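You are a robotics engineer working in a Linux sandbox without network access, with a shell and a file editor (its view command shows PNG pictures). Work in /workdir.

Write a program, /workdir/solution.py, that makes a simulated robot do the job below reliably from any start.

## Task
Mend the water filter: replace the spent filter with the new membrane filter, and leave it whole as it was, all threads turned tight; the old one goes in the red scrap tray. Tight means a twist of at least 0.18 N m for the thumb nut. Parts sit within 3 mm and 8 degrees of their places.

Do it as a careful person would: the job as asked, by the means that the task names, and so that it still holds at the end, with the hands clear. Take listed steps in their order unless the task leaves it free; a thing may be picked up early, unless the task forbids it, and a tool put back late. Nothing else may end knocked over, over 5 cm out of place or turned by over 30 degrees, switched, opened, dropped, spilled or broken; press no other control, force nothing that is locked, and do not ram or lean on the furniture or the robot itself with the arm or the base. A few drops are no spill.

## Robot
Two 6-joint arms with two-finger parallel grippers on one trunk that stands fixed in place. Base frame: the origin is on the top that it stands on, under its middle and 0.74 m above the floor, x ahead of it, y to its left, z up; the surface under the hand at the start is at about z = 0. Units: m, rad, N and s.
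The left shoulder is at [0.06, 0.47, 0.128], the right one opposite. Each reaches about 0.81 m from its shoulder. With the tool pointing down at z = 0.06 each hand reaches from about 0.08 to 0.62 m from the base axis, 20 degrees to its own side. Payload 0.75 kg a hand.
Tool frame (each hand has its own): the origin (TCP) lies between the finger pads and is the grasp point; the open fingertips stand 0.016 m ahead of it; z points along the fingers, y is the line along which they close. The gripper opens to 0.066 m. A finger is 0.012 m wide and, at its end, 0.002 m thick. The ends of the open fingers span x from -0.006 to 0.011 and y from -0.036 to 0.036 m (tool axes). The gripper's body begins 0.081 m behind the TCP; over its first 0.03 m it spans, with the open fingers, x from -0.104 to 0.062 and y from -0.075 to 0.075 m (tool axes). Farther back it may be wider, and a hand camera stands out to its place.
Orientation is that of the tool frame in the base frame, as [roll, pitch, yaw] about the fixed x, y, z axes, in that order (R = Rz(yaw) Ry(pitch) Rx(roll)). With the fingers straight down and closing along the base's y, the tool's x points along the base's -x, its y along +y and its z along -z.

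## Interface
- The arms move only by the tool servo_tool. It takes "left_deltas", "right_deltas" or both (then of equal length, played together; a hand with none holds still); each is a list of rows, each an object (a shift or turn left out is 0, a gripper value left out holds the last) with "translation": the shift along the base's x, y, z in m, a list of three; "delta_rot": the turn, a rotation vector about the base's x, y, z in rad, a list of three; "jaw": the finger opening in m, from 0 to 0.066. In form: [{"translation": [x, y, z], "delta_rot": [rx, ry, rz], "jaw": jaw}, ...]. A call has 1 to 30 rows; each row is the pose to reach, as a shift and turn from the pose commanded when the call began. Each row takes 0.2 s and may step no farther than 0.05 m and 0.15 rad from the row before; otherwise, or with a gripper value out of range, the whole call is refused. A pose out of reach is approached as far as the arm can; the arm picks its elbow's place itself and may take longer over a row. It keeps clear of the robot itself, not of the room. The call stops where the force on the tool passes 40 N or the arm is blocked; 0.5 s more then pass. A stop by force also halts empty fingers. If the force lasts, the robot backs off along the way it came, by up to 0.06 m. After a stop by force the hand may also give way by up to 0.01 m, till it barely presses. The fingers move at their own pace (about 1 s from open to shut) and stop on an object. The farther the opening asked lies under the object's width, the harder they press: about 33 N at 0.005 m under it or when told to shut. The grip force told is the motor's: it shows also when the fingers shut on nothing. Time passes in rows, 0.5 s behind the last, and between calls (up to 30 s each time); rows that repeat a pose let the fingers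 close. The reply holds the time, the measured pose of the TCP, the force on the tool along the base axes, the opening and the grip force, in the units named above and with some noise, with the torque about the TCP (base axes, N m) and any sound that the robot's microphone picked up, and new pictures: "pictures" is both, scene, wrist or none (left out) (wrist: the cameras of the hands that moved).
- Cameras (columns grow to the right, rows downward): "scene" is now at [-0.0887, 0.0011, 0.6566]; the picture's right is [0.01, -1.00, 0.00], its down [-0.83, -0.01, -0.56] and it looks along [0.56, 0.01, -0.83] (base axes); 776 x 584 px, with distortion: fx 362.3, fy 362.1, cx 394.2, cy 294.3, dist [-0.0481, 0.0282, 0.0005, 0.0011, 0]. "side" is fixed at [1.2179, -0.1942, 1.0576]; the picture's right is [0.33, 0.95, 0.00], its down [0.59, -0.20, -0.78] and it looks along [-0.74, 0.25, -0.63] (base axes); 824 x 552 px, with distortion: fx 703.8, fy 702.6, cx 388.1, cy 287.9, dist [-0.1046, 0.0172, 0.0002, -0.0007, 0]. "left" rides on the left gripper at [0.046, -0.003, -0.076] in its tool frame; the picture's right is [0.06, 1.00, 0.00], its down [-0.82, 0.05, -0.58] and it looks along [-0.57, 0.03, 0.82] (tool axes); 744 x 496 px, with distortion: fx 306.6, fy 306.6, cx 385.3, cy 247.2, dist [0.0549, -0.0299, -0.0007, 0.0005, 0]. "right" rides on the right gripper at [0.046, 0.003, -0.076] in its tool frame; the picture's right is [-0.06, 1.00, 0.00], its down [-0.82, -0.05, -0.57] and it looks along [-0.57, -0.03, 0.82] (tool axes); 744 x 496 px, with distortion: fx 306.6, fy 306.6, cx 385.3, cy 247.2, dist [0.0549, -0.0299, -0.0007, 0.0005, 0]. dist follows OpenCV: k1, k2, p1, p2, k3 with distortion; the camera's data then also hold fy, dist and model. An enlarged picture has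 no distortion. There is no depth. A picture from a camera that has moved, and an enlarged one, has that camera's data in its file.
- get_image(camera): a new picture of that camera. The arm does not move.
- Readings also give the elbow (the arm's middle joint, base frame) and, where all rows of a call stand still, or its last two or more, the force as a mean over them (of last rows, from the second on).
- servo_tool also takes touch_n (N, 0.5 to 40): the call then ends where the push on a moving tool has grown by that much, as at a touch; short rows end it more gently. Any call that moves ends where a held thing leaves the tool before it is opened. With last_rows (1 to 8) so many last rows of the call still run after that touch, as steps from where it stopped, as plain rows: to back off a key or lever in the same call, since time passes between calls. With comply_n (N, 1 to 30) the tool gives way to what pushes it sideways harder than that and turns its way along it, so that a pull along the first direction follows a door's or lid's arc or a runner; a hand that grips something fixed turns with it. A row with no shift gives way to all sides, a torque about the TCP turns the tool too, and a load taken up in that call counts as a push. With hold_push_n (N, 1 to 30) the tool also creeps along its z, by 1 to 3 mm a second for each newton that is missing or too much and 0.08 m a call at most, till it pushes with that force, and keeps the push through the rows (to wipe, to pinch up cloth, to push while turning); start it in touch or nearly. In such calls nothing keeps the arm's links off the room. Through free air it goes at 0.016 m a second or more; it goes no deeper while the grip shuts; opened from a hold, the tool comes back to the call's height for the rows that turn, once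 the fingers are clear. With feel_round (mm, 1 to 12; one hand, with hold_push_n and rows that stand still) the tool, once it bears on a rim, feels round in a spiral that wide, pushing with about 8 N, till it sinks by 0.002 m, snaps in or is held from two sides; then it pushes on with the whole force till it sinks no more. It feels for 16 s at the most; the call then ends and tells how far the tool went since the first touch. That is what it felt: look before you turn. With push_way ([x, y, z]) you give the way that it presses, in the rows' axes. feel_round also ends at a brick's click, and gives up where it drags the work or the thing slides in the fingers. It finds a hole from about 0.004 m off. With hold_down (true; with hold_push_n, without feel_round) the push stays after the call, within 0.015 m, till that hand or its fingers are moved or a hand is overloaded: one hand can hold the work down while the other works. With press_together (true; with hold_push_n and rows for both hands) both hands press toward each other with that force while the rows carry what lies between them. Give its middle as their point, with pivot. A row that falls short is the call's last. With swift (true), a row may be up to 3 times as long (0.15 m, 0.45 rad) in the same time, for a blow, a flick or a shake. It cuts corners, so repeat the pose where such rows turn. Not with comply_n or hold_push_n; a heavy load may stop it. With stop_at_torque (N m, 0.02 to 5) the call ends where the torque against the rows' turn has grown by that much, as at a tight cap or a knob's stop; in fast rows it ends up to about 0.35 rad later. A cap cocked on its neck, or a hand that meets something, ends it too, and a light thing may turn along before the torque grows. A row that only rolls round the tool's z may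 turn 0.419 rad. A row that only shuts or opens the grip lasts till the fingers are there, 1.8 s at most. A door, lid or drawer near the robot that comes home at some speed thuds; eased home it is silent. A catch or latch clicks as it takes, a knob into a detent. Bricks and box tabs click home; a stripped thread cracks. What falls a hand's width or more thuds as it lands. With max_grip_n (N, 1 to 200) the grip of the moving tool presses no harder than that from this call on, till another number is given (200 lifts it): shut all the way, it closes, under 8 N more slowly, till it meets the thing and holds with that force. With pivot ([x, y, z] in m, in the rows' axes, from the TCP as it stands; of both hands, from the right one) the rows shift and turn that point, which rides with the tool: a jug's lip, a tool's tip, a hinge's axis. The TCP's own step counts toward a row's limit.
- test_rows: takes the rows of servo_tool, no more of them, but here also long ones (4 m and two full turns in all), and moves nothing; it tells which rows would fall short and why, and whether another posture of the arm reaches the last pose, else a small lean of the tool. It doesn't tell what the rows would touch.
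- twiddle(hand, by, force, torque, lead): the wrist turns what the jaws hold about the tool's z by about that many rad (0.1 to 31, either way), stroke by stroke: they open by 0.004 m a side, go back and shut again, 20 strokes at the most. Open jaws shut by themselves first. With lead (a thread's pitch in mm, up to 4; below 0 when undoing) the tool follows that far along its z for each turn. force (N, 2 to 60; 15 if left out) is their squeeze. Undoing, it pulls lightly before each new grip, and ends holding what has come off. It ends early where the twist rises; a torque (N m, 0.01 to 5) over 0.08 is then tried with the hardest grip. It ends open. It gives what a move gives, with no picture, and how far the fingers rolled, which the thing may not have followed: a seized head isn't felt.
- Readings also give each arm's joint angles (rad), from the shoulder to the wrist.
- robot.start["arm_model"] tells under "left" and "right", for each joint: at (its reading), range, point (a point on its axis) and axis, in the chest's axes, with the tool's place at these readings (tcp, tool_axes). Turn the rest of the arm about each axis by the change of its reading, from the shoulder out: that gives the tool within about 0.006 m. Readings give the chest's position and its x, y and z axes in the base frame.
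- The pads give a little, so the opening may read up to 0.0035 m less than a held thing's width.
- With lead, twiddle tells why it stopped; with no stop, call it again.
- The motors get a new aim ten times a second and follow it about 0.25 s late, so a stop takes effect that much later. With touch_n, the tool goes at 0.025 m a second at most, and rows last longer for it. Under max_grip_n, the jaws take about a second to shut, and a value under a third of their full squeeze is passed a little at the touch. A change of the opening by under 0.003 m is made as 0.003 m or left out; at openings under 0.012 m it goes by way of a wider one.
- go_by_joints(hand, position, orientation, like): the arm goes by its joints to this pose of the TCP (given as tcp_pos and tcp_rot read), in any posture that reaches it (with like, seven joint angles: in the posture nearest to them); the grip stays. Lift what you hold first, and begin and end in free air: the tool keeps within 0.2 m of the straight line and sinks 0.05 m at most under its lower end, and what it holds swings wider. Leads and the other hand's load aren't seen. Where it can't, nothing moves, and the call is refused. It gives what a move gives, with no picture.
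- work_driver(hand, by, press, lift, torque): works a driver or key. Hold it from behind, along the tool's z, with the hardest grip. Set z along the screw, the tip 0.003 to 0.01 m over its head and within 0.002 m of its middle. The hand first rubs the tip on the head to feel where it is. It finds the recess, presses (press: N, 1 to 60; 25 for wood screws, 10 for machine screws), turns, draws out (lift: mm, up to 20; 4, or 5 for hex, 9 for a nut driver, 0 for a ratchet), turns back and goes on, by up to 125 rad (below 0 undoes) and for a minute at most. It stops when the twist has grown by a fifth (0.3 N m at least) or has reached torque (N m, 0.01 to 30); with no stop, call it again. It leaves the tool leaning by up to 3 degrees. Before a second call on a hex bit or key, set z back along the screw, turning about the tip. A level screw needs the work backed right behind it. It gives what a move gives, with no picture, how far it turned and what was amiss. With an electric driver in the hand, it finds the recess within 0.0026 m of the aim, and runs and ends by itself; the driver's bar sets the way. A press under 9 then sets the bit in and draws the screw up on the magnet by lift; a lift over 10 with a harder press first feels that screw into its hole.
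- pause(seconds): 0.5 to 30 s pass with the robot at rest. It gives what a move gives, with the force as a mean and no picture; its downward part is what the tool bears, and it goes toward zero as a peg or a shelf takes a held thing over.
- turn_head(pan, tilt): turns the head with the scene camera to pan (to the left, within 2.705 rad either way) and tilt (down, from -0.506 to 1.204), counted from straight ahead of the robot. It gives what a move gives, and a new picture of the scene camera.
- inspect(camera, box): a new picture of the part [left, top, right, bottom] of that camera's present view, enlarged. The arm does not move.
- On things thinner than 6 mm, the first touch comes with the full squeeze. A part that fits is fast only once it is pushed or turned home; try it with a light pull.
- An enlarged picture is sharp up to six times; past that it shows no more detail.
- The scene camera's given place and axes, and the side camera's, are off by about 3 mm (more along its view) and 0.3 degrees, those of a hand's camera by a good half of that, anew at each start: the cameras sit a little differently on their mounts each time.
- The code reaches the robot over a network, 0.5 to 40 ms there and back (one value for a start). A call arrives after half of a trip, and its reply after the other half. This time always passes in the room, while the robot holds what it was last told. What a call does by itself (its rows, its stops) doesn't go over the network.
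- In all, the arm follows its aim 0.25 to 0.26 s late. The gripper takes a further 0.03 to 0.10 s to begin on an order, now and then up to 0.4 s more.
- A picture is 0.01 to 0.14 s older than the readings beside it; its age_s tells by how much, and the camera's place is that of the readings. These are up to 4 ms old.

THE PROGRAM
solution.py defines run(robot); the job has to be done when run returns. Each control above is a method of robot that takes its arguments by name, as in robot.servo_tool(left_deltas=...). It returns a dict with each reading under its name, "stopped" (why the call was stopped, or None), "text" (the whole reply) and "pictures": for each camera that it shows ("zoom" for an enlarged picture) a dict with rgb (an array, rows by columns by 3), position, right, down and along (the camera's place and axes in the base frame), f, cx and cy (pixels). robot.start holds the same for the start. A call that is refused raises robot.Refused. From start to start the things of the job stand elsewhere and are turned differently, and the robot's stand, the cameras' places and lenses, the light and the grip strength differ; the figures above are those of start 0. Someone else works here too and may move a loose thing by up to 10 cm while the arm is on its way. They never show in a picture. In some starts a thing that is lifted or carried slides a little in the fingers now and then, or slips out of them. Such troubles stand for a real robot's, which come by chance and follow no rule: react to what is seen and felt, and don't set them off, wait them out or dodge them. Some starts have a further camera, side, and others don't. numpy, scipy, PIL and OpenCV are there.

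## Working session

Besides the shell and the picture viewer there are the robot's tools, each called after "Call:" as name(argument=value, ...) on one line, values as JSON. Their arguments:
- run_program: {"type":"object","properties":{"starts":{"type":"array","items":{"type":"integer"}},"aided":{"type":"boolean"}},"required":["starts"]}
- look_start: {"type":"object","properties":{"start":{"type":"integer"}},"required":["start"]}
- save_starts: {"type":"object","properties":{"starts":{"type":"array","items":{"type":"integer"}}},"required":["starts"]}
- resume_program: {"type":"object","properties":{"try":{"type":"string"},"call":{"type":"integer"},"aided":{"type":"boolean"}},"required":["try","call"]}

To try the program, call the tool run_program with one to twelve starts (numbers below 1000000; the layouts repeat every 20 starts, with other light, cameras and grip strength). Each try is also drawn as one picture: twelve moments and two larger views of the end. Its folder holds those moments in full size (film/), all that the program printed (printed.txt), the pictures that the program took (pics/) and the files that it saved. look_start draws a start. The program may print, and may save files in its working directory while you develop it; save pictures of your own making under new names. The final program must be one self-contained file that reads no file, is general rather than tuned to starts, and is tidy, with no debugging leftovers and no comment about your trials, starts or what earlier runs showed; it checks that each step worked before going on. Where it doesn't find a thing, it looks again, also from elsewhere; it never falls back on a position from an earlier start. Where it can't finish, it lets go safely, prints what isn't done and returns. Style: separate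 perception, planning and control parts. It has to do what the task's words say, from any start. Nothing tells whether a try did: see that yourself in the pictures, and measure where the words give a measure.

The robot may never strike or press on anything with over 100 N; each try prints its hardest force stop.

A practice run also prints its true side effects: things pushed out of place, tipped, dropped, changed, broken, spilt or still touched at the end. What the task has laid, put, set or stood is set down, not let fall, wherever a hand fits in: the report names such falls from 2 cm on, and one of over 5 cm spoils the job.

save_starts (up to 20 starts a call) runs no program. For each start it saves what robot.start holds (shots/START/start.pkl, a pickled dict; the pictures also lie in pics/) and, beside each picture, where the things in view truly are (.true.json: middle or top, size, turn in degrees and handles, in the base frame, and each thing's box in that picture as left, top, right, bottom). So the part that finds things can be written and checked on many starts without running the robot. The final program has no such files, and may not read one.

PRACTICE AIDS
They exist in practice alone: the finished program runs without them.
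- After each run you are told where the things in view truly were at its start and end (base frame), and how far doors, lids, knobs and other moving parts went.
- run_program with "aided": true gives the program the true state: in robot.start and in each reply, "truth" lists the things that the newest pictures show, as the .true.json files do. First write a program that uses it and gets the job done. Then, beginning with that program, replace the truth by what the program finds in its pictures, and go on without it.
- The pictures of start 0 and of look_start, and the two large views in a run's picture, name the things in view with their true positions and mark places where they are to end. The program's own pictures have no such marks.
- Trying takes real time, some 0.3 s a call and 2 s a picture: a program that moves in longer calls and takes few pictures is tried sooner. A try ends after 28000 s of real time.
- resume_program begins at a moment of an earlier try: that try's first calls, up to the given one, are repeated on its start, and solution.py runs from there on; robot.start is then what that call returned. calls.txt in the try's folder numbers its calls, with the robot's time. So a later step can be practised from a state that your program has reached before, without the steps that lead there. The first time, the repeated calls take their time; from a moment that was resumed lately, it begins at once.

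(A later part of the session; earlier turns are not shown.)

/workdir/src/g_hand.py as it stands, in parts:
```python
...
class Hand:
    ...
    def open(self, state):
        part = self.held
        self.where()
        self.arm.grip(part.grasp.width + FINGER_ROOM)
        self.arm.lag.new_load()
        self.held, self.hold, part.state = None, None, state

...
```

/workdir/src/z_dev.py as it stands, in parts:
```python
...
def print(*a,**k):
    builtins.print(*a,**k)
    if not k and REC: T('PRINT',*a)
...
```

```bash
cd /workdir && for s in 21 23 24 25 28 31 36; do for st in 10 12; do echo "## $s $st: $(awk "/===== $st /,/===== $((st+1)) /" runs/009_start$s/trace.txt | grep "wind" | awk '$7>16 || ($5<-2.4 && $5>-2.89) {printf "%s:%s/%s/%s ", $5,int($7),$9,$NF*1000}')"; done; done; for s in 23 28; do awk '/===== 13 /,/===== 15 /' runs/009_start$s/trace.txt | grep -A30 "go \[-*[0-9]\.[0-9] -*6[0-9]" | grep -v "settle\|move \[" | cut -c1-170 | head -36; done
```

```text
## 21 10: 0.58:29/0.33/28.6 -2.87:20/0.25/28.6 -2.84:20/0.27/28.3 -2.81:22/0.26/28.3 -2.78:19/0.24/28 -2.75:25/0.32/28 -2.72:24/0.34/28 -2.69:27/0.36/28 -2.66:28/0.4/28 -2.63:33/0.39/28 -2.60:34/0.45/28 -2.57:33/0.44/28 -2.54:35/0.49/28 
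## 21 12: 1.74:33/0.53/27.7 -2.86:27/0.31/28.3 -2.83:45/0.65/28.3 
## 23 10: 0.58:26/0.34/28.1 -2.86:26/0.31/28.6 -2.83:28/0.35/28.6 -2.80:32/0.38/28.9 -2.77:32/0.46/28.9 -2.74:31/0.46/28.9 -2.71:36/0.47/28.9 -2.68:33/0.44/28.9 -2.65:34/0.45/28.9 -2.62:28/0.4/28.9 -2.59:34/0.37/28.9 -2.56:25/0.33/28.6 -2.53:21/0.31/28.6 
## 23 12: 0.58:20/0.32/28.1 -2.87:23/0.3/28.6 -2.84:23/0.36/28.6 -2.81:23/0.36/28.6 -2.78:25/0.41/28.6 -2.75:26/0.4/28.6 -2.72:31/0.46/28.9 -2.69:28/0.46/28.9 -2.66:38/0.49/28.9 -2.63:37/0.44/28.9 -2.60:26/0.39/28.9 -2.57:25/0.4/28.9 -2.54:32/0.38/28.9 
## 24 10: -2.86:16/0.17/28.8 -2.83:17/0.23/28.8 -2.80:22/0.28/28.8 -2.77:18/0.25/28.8 -2.74:22/0.32/28.8 -2.71:23/0.35/28.8 -2.68:20/0.3/28.8 -2.65:20/0.38/28.8 -2.62:26/0.41/28.8 -2.59:29/0.46/28.8 -2.56:24/0.44/28.9 -2.53:31/0.4/28.9 
## 24 12: 0.58:26/0.34/28.1 -2.85:23/0.33/28.9 -2.82:23/0.37/28.9 -2.79:22/0.39/28.9 -2.76:22/0.39/28.9 -2.73:29/0.42/28.9 -2.70:29/0.37/28.9 -2.67:27/0.32/28.9 -2.64:21/0.34/28.8 -2.61:19/0.27/28.8 -2.58:12/0.18/28.5 -2.55:18/0.24/28.4 -2.52:18/0.26/28.3 
## 25 10: 0.58:30/0.4/28 -2.87:25/0.31/28.8 -2.84:31/0.44/28.8 -2.81:27/0.38/28.8 -2.78:34/0.44/28.8 -2.75:30/0.46/28.8 -2.72:35/0.5/28.8 -2.69:32/0.48/28.8 -2.66:30/0.42/28.8 -2.63:36/0.43/28.8 -2.60:23/0.29/28.8 -2.57:22/0.37/28.4 -2.54:26/0.38/28.4 
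## 25 12: 0.58:26/0.35/28 -2.85:16/0.33/28.8 -2.82:23/0.39/28.8 -2.79:21/0.39/28.8 -2.76:20/0.41/28.8 -2.73:22/0.44/28.8 -2.70:26/0.47/28.8 -2.67:27/0.43/28.8 -2.64:22/0.42/28.8 -2.61:22/0.36/28.8 -2.58:17/0.32/28.8 -2.55:20/0.37/28.8 -2.52:13/0.29/28.8 
## 28 10: 0.58:23/0.31/28 -2.85:19/0.29/28.7 -2.82:19/0.34/28.7 -2.79:24/0.38/28.7 -2.76:23/0.4/28.7 -2.73:24/0.45/28.7 -2.70:22/0.42/28.7 -2.67:20/0.34/28.7 -2.64:20/0.35/28.7 -2.61:14/0.27/28.7 -2.58:6/0.15/28.3 -2.55:10/0.13/28.3 -2.52:13/0.18/28 -2.86:27/0.32/28 -2.83:35/0.44/28 -2.80:36/0.52/28 -2.77:43/0.61/28 
## 28 12: 0.58:42/0.55/28 -2.86:25/0.26/28.7 -2.83:29/0.3/28.7 -2.80:18/0.15/28.3 -2.77:13/0.2/28.3 -2.74:13/0.21/28.3 -2.71:22/0.25/28 -2.68:22/0.32/28 -2.65:26/0.34/28 -2.62:33/0.39/28 -2.59:31/0.41/28 -2.56:32/0.44/28 -2.53:38/0.48/28 
## 31 10: 0.58:27/0.38/28.2 -2.86:21/0.3/28.8 -2.83:15/0.27/28.8 -2.80:17/0.25/28.6 -2.77:16/0.25/28.4 -2.74:10/0.14/28.2 -2.71:17/0.26/28 -2.68:18/0.26/28 -2.65:24/0.35/28 -2.62:21/0.37/28 -2.59:19/0.4/28 -2.56:27/0.52/28 -2.53:29/0.44/28 
## 31 12: 0.58:26/0.43/28 -2.85:28/0.35/28.8 -2.82:29/0.37/28.8 -2.79:22/0.38/28.8 -2.76:19/0.32/28.8 -2.73:20/0.27/28.6 -2.70:15/0.24/28 -2.67:21/0.23/28.2 -2.64:23/0.33/28 -2.61:27/0.37/28 -2.58:33/0.44/28 -2.55:33/0.46/28 -2.52:35/0.49/28 
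## 36 10: 0.58:32/0.36/28.1 -2.86:26/0.33/28.8 -2.83:26/0.4/28.8 -2.80:32/0.39/28.8 -2.77:26/0.31/28.8 -2.74:28/0.34/28.8 -2.71:25/0.32/28.8 -2.68:18/0.29/28.8 -2.65:16/0.21/28.4 -2.62:15/0.15/28.1 -2.59:16/0.22/28.1 -2.56:21/0.26/28.1 -2.53:27/0.32/28.1 
## 36 12: 0.58:28/0.38/28.1 -2.86:26/0.34/28.8 -2.83:27/0.35/28.8 -2.80:29/0.36/28.8 -2.77:29/0.37/28.8 -2.74:30/0.34/28.8 -2.71:28/0.33/28.8 -2.68:25/0.3/28.8 -2.65:26/0.37/28.8 -2.62:8/0.12/28.4 -2.59:13/0.13/28.4 -2.56:12/0.24/28.1 -2.53:21/0.26/28.1 -2.86:27/0.39/28.4 -2.83:32/0.46/28.4 -2.80:37/0.45/28.4 -2.77:35/0.48/28.4 -2.74:28/0.41/28.8 -2.71:31/0.41/28.8 -2.68:34/0.41/28.8 -2.65:27/0.36/28.8 -2.62:25/0.38/28.8 -2.59:22/0.26/28.8 -2.56:22/0.28/28.8 -2.53:20/0.34/28.8 
#656 t874 l go [-1.5 60.1 222.4] miss [0.4 0.9 2.3][-0.3 -0.2 -0.1] q [ 1.01  0.48  0.9   0.03  1.75 -0.55] lean 0
#657 t874 l look True 0.92/379 corr [-0.2 -0.1 0.4][-0.1 0.1 -0.0] | white filter err[-0.2 -0.4 -0.5] z23.0 tilt 0.0/0 yaw 1.1/1 1.00/20; blue filter err[-0.0 -0.5 -0.5] 
#659 t876 l look True 0.85/381 corr [0.1 0.0 -0.3][0.0 -0.0 0.0] | white filter err[-0.2 -0.3 -0.5] z23.0 tilt 0.1/0 yaw 1.0/1 1.00/26; blue filter err[0.0 -0.5 -0.5] z23
#660 t877 l push -3.0 moved [0.3 -0.4 -4.6][0.5 0.2 -0.0] [-1.7 61.3 199.6] F [ 1.  -1.9  4.8] w 0.0117
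#661 t878 l push -3.0 moved [0.1 -0.6 -4.6][0.4 0.3 0.0] [-1.6 60.7 195.0] F [-1.3  2.9  1.7] w 0.0117
#663 t880 l push -3.0 moved [-0.0 -0.0 -0.9][0.1 0.1 -0.0] [-1.9 61.5 186.6] F [ 1.1 -2.1 10. ] w 0.0117
#664 t881 l push -3.0 moved [0.2 -0.3 -0.1][-0.1 -0.1 -0.0] [-1.7 61.1 186.5] F [ 5.9 -8.1 17. ] w 0.0117
#665 t882 l push -6.0 moved [0.1 -0.1 -0.1][-0.0 -0.0 -0.0] [-1.6 61.1 186.4] F [-2.4  2.7 13.5] w 0.0117
#666 t884 l push -9.0 moved [-0.0 -0.0 -0.2][0.0 -0.0 -0.1] [-1.6 61.1 186.2] F [ 1.6 -1.4 20. ] w 0.0117
#667 t885      !! servo_tool None snap
#667 t885 l push -12.0 moved [0.0 0.2 -1.0][0.1 0.1 -0.0] [-1.6 61.3 185.2] F [ 5.4 -8.9 30.8] w 0.0117
#668 t886 l push -16.0 moved [0.0 0.1 -0.1][0.0 0.0 0.0] [-1.6 61.3 185.1] F [-4.   5.7 27.5] w 0.0117
#669 t887      !! servo_tool stopped in row 3 (left hand): the force on the tool passed its limit at 40 N (the readings are from after the stop); the commanded pose is no
#669 t887 PRINT While trying to push the left pipe link on: the left arm was stopped in row 3 (left hand): the force on the tool passed its limit at 40 N (the readings ar
#670 t888 l grip (0,) moved [-0.1 -0.0 0.0][0.0 -0.0 -0.0] w 0.0117
#671 t889 l grip (0.031,) moved [0.2 0.1 -0.1][0.0 -0.0 0.0] w 0.0307
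#674 t896 l go [-74.8 376.9 299.5] miss [-0.2 -1.0 0.5][0.1 -0.0 -0.4] q [ 0.48 -0.49  1.79  0.03  1.81  0.48] lean 0
#675 t896    recovered
#676 t901 l go [-1.9 60.6 230.4] miss [0.3 0.2 -0.6][-0.1 -0.0 -0.3] q [ 1.01  0.47  0.88  0.03  1.76 -0.54] lean 0
#677 t901 l look True 0.86/648 corr [-0.0 -0.0 0.0][-0.0 -0.0 -0.1] | left pipe link err[-0.4 0.2 -0.1] z157.9 tilt 0.2/0 yaw 0.8/1 0.83/115;
#679 t903 l look True 0.85/667 corr [-0.0 0.0 -0.2][-0.0 0.0 -0.0] | left pipe link err[-0.4 0.2 -0.1] z157.9 tilt 0.2/0 yaw 0.8/1 0.83/137;
#682 t906 l grip (0,) moved [0.7 0.4 -0.9][0.1 -0.1 0.0] w 0.0109
#683 t908      !! servo_tool None pop
#684 t909 l push 3.0 moved [-0.1 0.2 7.6][-0.8 -0.6 -0.0] [-1.2 60.6 199.7] F [  9.4 -13.2   2.9] w 0.0109
#687 t912 l look True 0.88/341 corr [-0.2 -0.0 0.1][-0.0 0.0 -0.0] | left pipe link err[0.1 0.0 0.0] z203.0 tilt 1.0/1 yaw 0.8/1 0.88/79; hold [-0.6 0.0 -0.2][-0.1 -1.0 -
#688 t913 l go [-1.8 60.3 223.0] miss [0.6 0.5 -0.7][0.1 0.1 -0.1] q [ 1.02  0.48  0.89  0.02  1.76 -0.54] lean 1
#689 t913 l look True 0.89/345 corr [0.1 0.0 -0.0][0.0 -0.0 -0.0] | white filter err[-0.2 -0.6 -0.5] z23.0 tilt 0.1/0 yaw 1.0/1 1.00/17; blue filter err[0.1 -0.9 -0.5] z2
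#691 t915 l look True 0.88/399 corr [0.1 -0.1 -0.2][-0.0 0.0 -0.0] | white filter err[-0.2 -0.5 -0.5] z23.0 tilt 0.1/0 yaw 1.0/1 1.00/28; blue filter err[0.0 -0.8 -0.5] z
#694 t918 l push -3.0 moved [0.4 -0.6 -4.8][0.4 0.2 -0.1] [-0.8 60.2 196.2] F [-1.3  1.1  2.6] w 0.0109
#695 t919 l push -3.0 moved [0.2 -0.9 -4.4][0.3 0.2 -0.0] [-0.6 59.3 191.8] F [-3.2  4.2  1.6] w 0.0109
#697 t922 l push -3.0 moved [-0.0 -0.1 -0.9][-0.0 -0.0 -0.0] [-0.9 60.3 184.2] F [ 0.8 -0.4 10. ] w 0.0109
#698 t923 l push -3.0 moved [0.0 -0.0 -0.1][0.0 0.0 0.0] [-0.9 60.3 184.1] F [ 2.  -2.2 12.3] w 0.0109
#699 t924 l push -6.0 moved [0.1 -0.1 -0.4][-0.0 -0.0 -0.0] [-0.8 60.2 183.7] F [ 2.7 -1.9 17.6] w 0.0109
#700 t925      !! servo_tool None snap
#700 t925 l push -9.0 moved [-0.3 0.7 -1.0][0.3 0.1 0.0] [-1.1 60.9 182.7] F [-5.5 10.1 16.2] w 0.0109
#701 t926 l push -12.0 moved [0.1 -0.0 -0.2][0.1 0.1 0.0] [-1.0 60.8 182.5] F [ 0.9  0.6 27.4] w 0.0109
```

```bash
cd /workdir && python3 - <<'EOF'
import pickle,glob,re
import numpy as np
def load(run):
    out=[]
    with open(f'/workdir/runs/{run}/log.pkl','rb') as f:
        while True:
            try: out.append(pickle.load(f))
            except EOFError: return out
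L=load('009_start25'); last=None
for l in L:
    if l[4].get('clock'): t=l[4]['clock']
    if l[4]['pictures'] and l[4].get('truth'):
        c=[tuple(x['centre']) for x in l[4]['truth'] if x['name']=='pipe link' and x['centre'][1]<0]
        if c and (c!=last or l[0]>560): print(l[0],t,c); last=c
EOF
for s in 21 23 24 25 28 31 36; do echo $s $(grep -A1 "snap" runs/009_start$s/trace.txt | grep -v "^--" | awk '/snap/{printf "[%s] ", $6 $7 $8} !/snap/{printf "%s %s %s;  ", $3,$4,$5}'); done; grep -h '!!' runs/009_*/trace.txt | cut -d'!' -f3 | cut -c1-60 | sort | uniq -c
```

```text
21 [snap] l push -12.0; [snap] r push -16.0;
23 [snap] l push -12.0; [snap] l push -9.0; [snap] l push -12.0; [snap] r push -16.0; [snap] r push -12.0; [snap] r push -16.0; [snap] r push -12.0;
24 [snap] l move [0.1; [snap] l push -3.0; [snap] r push -12.0;
25 [snap] l push -6.0;
28 [snap] l push -6.0; [snap] r push -6.0;
31 [snap] l push -9.0; [snap] l push -16.0; [snap] r push -12.0; [snap] r push -12.0;
36 [snap] l push -12.0; [snap] r push -9.0;
     33  servo_tool None pop
     22  servo_tool None snap
      4  servo_tool stopped in row 3 (left hand): the force on the t
      5  servo_tool stopped in row 3 (right hand): the force on the Traceback (most recent call last):
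  File "<stdin>", line 14, in <module>
NameError: name 't' is not defined
```

```bash
cd /workdir && python3 - <<'EOF'
import pickle,glob,re
import numpy as np
def load(run):
    out=[]
    with open(f'/workdir/runs/{run}/log.pkl','rb') as f:
        while True:
            try: out.append(pickle.load(f))
            except EOFError: return out
L=load('009_start25'); last=None;t=0
for l in L:
    if l[4].get('clock'): t=l[4]['clock']
    if l[4]['pictures'] and l[4].get('truth'):
        c=[tuple(x['centre']) for x in l[4]['truth'] if x['name']=='pipe link' and x['centre'][1]<0]
        if c and (c!=last or l[0]>500): print(l[0],t,c); last=c
EOF
awk '/===== 13 /,/===== 14 /' runs/009_start24/trace.txt | grep -B9 -A12 "snap" | cut -c1-160 | head -50
```

```text
0 0 [(0.32, -0.068, 0.175)]
24 32.3 [(0.32, -0.067, 0.219)]
26 37.3 [(0.191, -0.266, 0.07)]
28 39.2 [(0.19, -0.265, 0.032)]
38 49.3 [(0.188, -0.266, 0.026)]
507 679.9 [(0.188, -0.266, 0.026)]
512 694.9 [(0.188, -0.266, 0.026)]
514 696.5 [(0.188, -0.266, 0.026)]
520 702.5 [(0.188, -0.266, 0.026)]
522 708.0 [(0.188, -0.266, 0.026)]
524 709.6 [(0.188, -0.266, 0.026)]
532 717.3 [(0.188, -0.266, 0.026)]
536 720.6 [(0.188, -0.266, 0.026)]
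539 722.8 [(0.188, -0.266, 0.026)]
541 724.3 [(0.188, -0.266, 0.026)]
544 727.7 [(0.188, -0.266, 0.026)]
555 742.9 [(0.188, -0.266, 0.026)]
566 757.9 [(0.188, -0.266, 0.026)]
578 773.8 [(0.188, -0.266, 0.026)]
594 793.6 [(0.188, -0.266, 0.026)]
605 808.6 [(0.188, -0.266, 0.026)]
617 824.3 [(0.189, -0.266, 0.026)]
627 836.1 [(0.189, -0.266, 0.026)]
645 857.2 [(0.189, -0.266, 0.026)]
646 857.2 [(0.189, -0.266, 0.026)]
650 869.7 [(0.189, -0.266, 0.026)]
652 871.1 [(0.189, -0.266, 0.026)]
657 876.5 [(0.189, -0.266, 0.026)]
659 881.1 [(0.189, -0.266, 0.026)]
661 882.8 [(0.189, -0.266, 0.026)]
673 895.2 [(0.189, -0.267, 0.026)]
677 898.8 [(0.189, -0.267, 0.026)]
681 909.9 [(0.235, -0.187, 0.026)]
682 909.9 [(0.235, -0.187, 0.026)]
685 916.5 [(0.235, -0.187, 0.026)]
686 916.5 [(0.235, -0.187, 0.026)]
687 916.5 [(0.235, -0.187, 0.026)]
688 916.5 [(0.235, -0.187, 0.026)]
689 916.5 [(0.235, -0.187, 0.026)]
#675 t884 l grip (0,) moved [0.5 0.0 -0.1][0.0 -0.1 0.0] w 0.0117
#676 t885 l move [-208.8 207.1 71.7] miss [-0.3 0.1 0.9][-0.2 -0.1 -0.1]
#677 t885 l look True 0.78/230 corr [-0.5 -0.0 0.1][-0.1 0.0 0.0] | left pipe link err[0.5 2.6 -0.5] z44.5 tilt 0.1/0 yaw -0.4/0 0.93/93; hold [0.1 0.0 -0.3][-0
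#678 t890 l go [0.7 62.2 221.3] miss [-1.0 -1.6 3.0][-0.4 -0.1 -0.2] q [ 1.05  0.67  0.59  0.03  1.81 -0.52] lean 5
#679 t890 l look True 0.88/353 corr [-0.2 -0.4 -0.2][-0.0 0.1 0.1] | white filter err[0.5 -0.7 -0.5] z23.0 tilt 0.1/0 yaw 0.3/0 1.00/27; blue filter err[0.4 -0.
#680 t891 l move [-0.6 62.1 196.4] miss [0.1 -0.9 6.9][-1.1 -0.6 -0.2]
#681 t891 l look True 0.83/375 corr [0.2 -0.1 -0.1][-0.0 0.0 0.1] | white filter err[0.5 -0.5 -0.5] z23.0 tilt 0.1/0 yaw 0.2/0 1.00/31; blue filter err[0.1 -0.7
#683 t893 l settle [0.3 -1.2 6.8][-1.0 -0.6 -0.3] -> [-0.0 -0.3 0.4][-0.1 -0.2 0.0]
#684 t894 l push -3.0 moved [0.6 -0.7 -9.9][1.0 0.6 0.1] [0.5 60.8 192.9] F [ 2.4 -5.4  6.4] w 0.0117
#685 t895      !! servo_tool None snap
#685 t895 l move [0.1 60.6 185.2] miss [0.1 0.7 2.1][-0.2 -0.1 0.0]
#686 t896 l push -3.0 moved [0.1 0.1 -0.1][-0.1 -0.0 0.0] [0.2 60.7 185.1] F [ 4.8 -8.1 16.9] w 0.0117
#687 t898 l push -6.0 moved [0.0 0.0 0.0][0.0 -0.0 -0.0] [0.2 60.7 185.1] F [ 4.2 -6.6 21.3] w 0.0117
#688 t899 l push -9.0 moved [-0.0 0.0 -0.1][0.1 -0.0 -0.0] [0.2 60.8 185.0] F [-1.3  0.5 22. ] w 0.0117
#689 t900 l push -12.0 moved [0.1 -0.0 0.0][0.2 0.1 -0.0] [0.3 60.7 185.0] F [-1.8  2.9 27. ] w 0.0117
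#690 t901 l push -16.0 moved [-0.0 0.1 -0.1][0.3 -0.1 0.0] [0.2 60.8 184.9] F [-10.   16.8  25.6] w 0.0117
#691 t902      !! servo_tool stopped in row 3 (left hand): the force on the tool passed its limit at 40 N (the readings are from after the stop); the commanded 
#691 t902 PRINT While trying to push the left pipe link on: the left arm was stopped in row 3 (left hand): the force on the tool passed its limit at 40 N (the r
#692 t903 l grip (0,) moved [0.0 -0.0 0.0][0.0 0.0 -0.0] w 0.0116
#693 t904 l grip (0.031,) moved [0.2 0.1 0.1][0.1 -0.1 -0.0] w 0.0306
#694 t906 l move [0.5 60.1 222.9] miss [-0.2 0.9 7.2][-0.6 -0.4 0.0]
#696 t912 l go [-77.2 427.9 300.6] miss [1.1 -0.6 -0.6][0.0 -0.1 -0.1] q [ 0.51 -0.48  1.79 -0.01  1.83  0.49] lean 0
--
#710 t928 l look True 0.89/357 corr [-0.3 0.0 0.1][-0.0 0.1 0.1] | left pipe link err[0.0 -1.8 0.3] z200.3 tilt 1.5/2 yaw -0.4/0 0.73/69; hold [-1.2 0.3 0.0][-0
#711 t930 l go [0.7 60.6 220.9] miss [-0.6 0.3 2.5][-0.1 -0.1 -0.3] q [ 1.06  0.75  0.43  0.01  1.92 -0.54] lean 2
#712 t930 l look True 0.89/350 corr [0.1 -0.1 -0.2][-0.1 -0.0 0.0] | white filter err[0.7 -1.2 -0.5] z23.0 tilt 0.1/0 yaw -0.2/0 1.00/24; blue filter err[0.1 -1
#713 t931 l move [1.0 61.3 203.2] miss [-1.0 0.2 -0.9][-0.0 0.2 0.2]
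#714 t931 l look True 0.87/384 corr [-0.2 0.0 -0.3][0.0 0.1 0.0] | white filter err[0.7 -1.2 -0.5] z23.0 tilt 0.1/0 yaw -0.2/0 1.00/26; blue filter err[0.0 -1.2
#716 t933 l settle [-0.7 0.2 -0.6][0.1 0.2 0.2] -> [0.3 -0.1 -1.1][0.0 -0.0 -0.1]
#717 t934 l push -3.0 moved [0.8 -1.4 -9.1][0.9 0.4 -0.0] [0.9 60.0 194.2] F [-4.5  6.6 -0.6] w 0.0113
#718 t935 l move [0.9 60.1 188.3] miss [-0.2 0.3 -2.0][0.0 0.1 0.1]
#719 t936 l push -3.0 moved [0.2 0.3 -3.4][0.6 0.3 -0.0] [1.1 60.4 184.9] F [-12.3  22.1  -1.9] w 0.0113
#720 t938      !! servo_tool None snap
#720 t938 l push -3.0 moved [-0.3 0.4 -1.0][0.2 0.1 -0.0] [0.8 60.8 183.9] F [-10.3  19.2   1.7] w 0.0113
#721 t939 l push -3.0 moved [0.0 -0.0 0.0][0.0 -0.1 -0.0] [0.8 60.8 183.9] F [  6.4 -12.3  22. ] w 0.0113
#722 t940 l push -6.0 moved [0.1 0.0 0.0][0.1 0.1 -0.0] [0.9 60.8 183.9] F [-1.5  3.2 16.3] w 0.0113
#723 t941 l push -9.0 moved [0.0 -0.0 -0.1][0.0 -0.1 -0.0] [1.0 60.8 183.9] F [-10.3  18.5  11.9] w 0.0113
#724 t942 l push -12.0 moved [0.1 0.0 -0.1][0.2 -0.0 0.0] [1.0 60.8 183.8] F [  6.1 -11.6  37.4] w 0.0112
#725 t943 l push -16.0 moved [0.0 0.0 -0.0][0.2 -0.0 -0.0] [1.1 60.8 183.7] F [-10.5  19.7  22.5] w 0.0112
#726 t944 l push -20.0 moved [-0.0 0.0 -0.2][0.1 -0.1 -0.0] [1.0 60.8 183.5] F [-2.8  6.2 34.3] w 0.0112
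#727 t944 l look True 0.86/417 corr [-0.3 -0.0 0.3][-0.1 0.0 0.0] | left pipe link err[-0.4 -0.7 -0.2] z157.8 tilt 0.1/0 yaw -0.8/-1 0.55/62; hold [-1.9 0.3 -0.
#729 t946 l grip (0.031,) moved [-0.4 -0.1 -0.3][-0.3 0.0 -0.1] w 0.0311
#730 t947 l move [0.3 60.6 203.9] miss [-0.1 0.1 2.1][-0.1 0.0 0.1]
#731 t947 l look True 0.84/650 corr [-0.1 0.3 -0.3][0.1 0.0 0.1] | left pipe link err[-0.4 -0.8 -0.1] z157.9 tilt 0.0/0 yaw -0.8/-1 0.62/102;
#732 t949 checkpoint 14
```

```bash
cd /workdir && for s in 20 21 23 24 25 26 27 28 31 36 37; do echo $s $(awk '/=====/{st=$4; t=substr($2,2); if(p!="") printf "%s:%ds(%d) ", p, t-t0, m; p=st; t0=t; m=0} /MISSED/{m++}' runs/009_start$s/trace.txt); done; awk '/===== 11 /,/===== 12 /' runs/009_start21/trace.txt | cut -c1-200 | head -30
```

```text
20 0:16s(0) 1:35s(0) 2:41s(0) 3:120s(0) 4:122s(0) 5:34s(0) 6:42s(0) 7:40s(0)
21 0:16s(0) 1:33s(0) 2:38s(0) 3:122s(0) 4:121s(0) 5:36s(0) 6:45s(0) 7:39s(0) 8:36s(0) 9:35s(0) 10:135s(0) 11:74s(0) 12:137s(0) 13:42s(0) 14:42s(0)
23 0:17s(0) 1:33s(0) 2:36s(0) 3:120s(0) 4:122s(0) 5:35s(0) 6:60s(0) 7:40s(0) 8:43s(1) 9:33s(0) 10:139s(0) 11:38s(0) 12:135s(0) 13:124s(0) 14:165s(0)
24 0:16s(0) 1:35s(0) 2:42s(0) 3:113s(0) 4:118s(0) 5:39s(0) 6:41s(0) 7:38s(0) 8:79s(1) 9:35s(0) 10:137s(0) 11:40s(0) 12:134s(0) 13:82s(0) 14:48s(0)
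25 0:16s(0) 1:34s(0) 2:40s(0) 3:117s(0) 4:131s(0) 5:45s(0) 6:43s(0) 7:43s(0) 8:43s(0) 9:33s(0) 10:136s(0) 11:41s(0) 12:136s(0) 13:42s(0)
26 0:16s(0) 1:35s(0) 2:39s(0) 3:118s(0) 4:124s(0) 5:33s(0) 6:38s(0) 7:37s(0)
27 0:16s(0) 1:34s(0) 2:37s(0) 3:123s(0) 4:123s(0) 5:34s(0) 6:37s(0) 7:40s(0)
28 0:16s(0) 1:35s(0) 2:37s(0) 3:127s(0) 4:132s(0) 5:31s(0) 6:38s(0) 7:44s(0) 8:39s(0) 9:37s(0) 10:151s(0) 11:43s(0) 12:142s(0) 13:42s(0) 14:43s(0)
31 0:16s(0) 1:31s(0) 2:37s(0) 3:119s(0) 4:120s(0) 5:30s(0) 6:38s(0) 7:40s(0) 8:36s(0) 9:32s(0) 10:139s(0) 11:44s(0) 12:137s(0) 13:80s(0) 14:78s(0)
36 0:17s(0) 1:33s(0) 2:44s(0) 3:122s(0) 4:129s(0) 5:32s(0) 6:39s(0) 7:50s(0) 8:35s(0) 9:33s(0) 10:135s(0) 11:41s(0) 12:161s(0) 13:44s(0) 14:45s(0)
37 0:16s(0) 1:34s(0) 2:39s(0) 3:119s(0) 4:120s(0) 5:34s(0) 6:40s(0) 7:58s(0)
#493 t656 ===== 11 put the left thumb nut on
#495 t666 r go [-33.2 -365.2 300.5] miss [0.4 0.7 -0.5][0.0 0.1 -0.5] q [ 0.52 -0.45  1.77 -0.05  1.86  0.48] lean 0
#496 t669 l go [42.4 409.0 65.1] miss [-1.1 -0.2 0.4][0.1 0.3 -0.2] q [ 0.28 -0.18  2.35 -0.04  0.93  0.3 ] lean 0
#497 t669 l look False 0.00/0 corr [0.0 0.0 0.0][0.0 0.0 0.0] | left thumb nut err[-55.6 29.2 -0.5] z0.0 tilt 0.0/0 0.00/0;
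#498 t669 l look False 0.00/0 corr [0.0 0.0 0.0][0.0 0.0 0.0] | left thumb nut err[-55.6 29.2 -0.5] z0.0 tilt 0.0/0 0.00/0;
#498 t669 PRINT While trying to put the left thumb nut on: the left thumb nut is not seen in its place.
#499 t671 l move [43.5 409.0 110.8] miss [-1.1 -0.0 -0.6][0.1 -0.0 0.1]
#500 t674 l go [-33.3 375.3 300.2] miss [0.4 0.2 -0.2][-0.0 0.2 -0.1] q [ 0.55 -0.5   1.8  -0.04  1.8   0.57] lean 0
#502 t674    find True 0.15 loose left thumb nut:-
#502 t674    recovered
#504 t685 l go [88.6 380.2 64.8] miss [1.8 0.4 -0.7][-0.0 -0.1 0.1] q [ 0.3  -0.19  2.41  0.05  0.55  2.96] lean 20
#505 t685 l look True 0.67/165 corr [-1.6 -2.1 -0.1][-0.0 0.0 -0.1] | left thumb nut err[0.0 -0.8 -0.5] z0.0 tilt 0.0/0 0.72/39;
#506 t687 l move [89.5 380.3 35.8] miss [0.1 0.4 -0.2][-0.2 -0.0 0.2]
#507 t687 l look True 0.57/134 corr [-0.1 -0.9 0.2][-0.0 -0.0 -0.1] | left thumb nut err[0.2 -0.9 -0.5] z0.0 tilt 0.0/0 0.60/40;
#507 t687 l settle [0.4 1.2 -0.5][-0.1 -0.0 0.2] -> [0.4 1.2 -0.5][-0.1 -0.0 0.2]
#508 t688 l move [90.0 380.8 18.9] miss [-0.3 -0.1 0.2][-0.2 0.0 0.1]
#508 t688 l settle [-0.3 -0.1 0.2][-0.2 0.0 0.1] -> [-0.3 -0.1 0.2][-0.2 0.0 0.1]
#510 t690 l grip (0,) moved [0.0 -0.9 0.5][-0.5 0.0 -0.1] w 0.028
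#511 t692 l move [90.7 378.7 65.1] miss [-0.6 1.1 -0.7][0.3 -0.1 0.2]
#512 t692 l look True 0.66/134 corr [-0.5 -0.2 -0.1][0.0 0.0 -0.1] | left thumb nut err[0.1 -0.1 0.1] z45.6 tilt 0.3/0 0.56/31; hold [0.2 0.1 0.1][0.0 -0.0 -0.0]
#516 t714 l go [-3.4 153.4 219.8] miss [-0.5 -1.1 0.7][-0.2 -0.6 -0.0] q [ 1.14 -0.1   1.76 -0.26  1.19 -2.38] lean 20
#517 t714 l look True 0.91/625 corr [0.4 -0.4 0.8][-0.0 -0.0 -0.5] | left thumb nut err[-0.3 0.3 -0.5] z201.0 tilt 0.4/0 0.51/27; hold [0.2 0.3 0.1][0.0 0.1 -0.0]
#518 t716 l move [-3.8 153.6 199.6] miss [-0.2 -0.3 -0.2][-0.1 -0.1 -0.3]
#519 t716 l look True 0.86/688 corr [0.1 -0.1 0.3][0.0 0.0 -0.1] | left thumb nut err[0.3 -0.5 -1.1] z180.4 tilt 0.1/0 0.49/26; hold [0.1 0.3 0.2][0.1 0.2 0.0]
#519 t716 l settle [0.1 -0.4 -0.3][-0.1 -0.0 -0.0] -> [0.1 -0.4 -0.3][-0.1 -0.0 -0.0]
#520 t717 l push -3.0 moved [-0.7 -0.9 -4.2][0.4 0.6 0.1] [-4.6 152.6 195.7] F [-0.4  0.   3. ] w 0.028
#521 t718 l push -3.0 moved [0.2 0.1 -1.8][0.0 0.2 0.1] [-4.4 152.7 193.9] F [-0.3  0.9  6.1] w 0.028
#522 t720 l push -3.0 moved [0.5 0.1 -0.3][0.0 0.1 0.0] [-4.0 152.8 193.6] F [-0.8  3.4  3.3] w 0.028
#523 t721 l push -4.5 moved [0.2 -0.2 -3.8][0.3 0.6 0.3] [-3.8 152.6 189.8] F [2.2 0.2 4. ] w 0.028
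#524 t722 l push -3.0 moved [0.0 -0.2 -2.0][0.2 0.4 -0.0] [-3.8 152.3 187.7] F [ 0.4 -1.8  5.8] w 0.028
```

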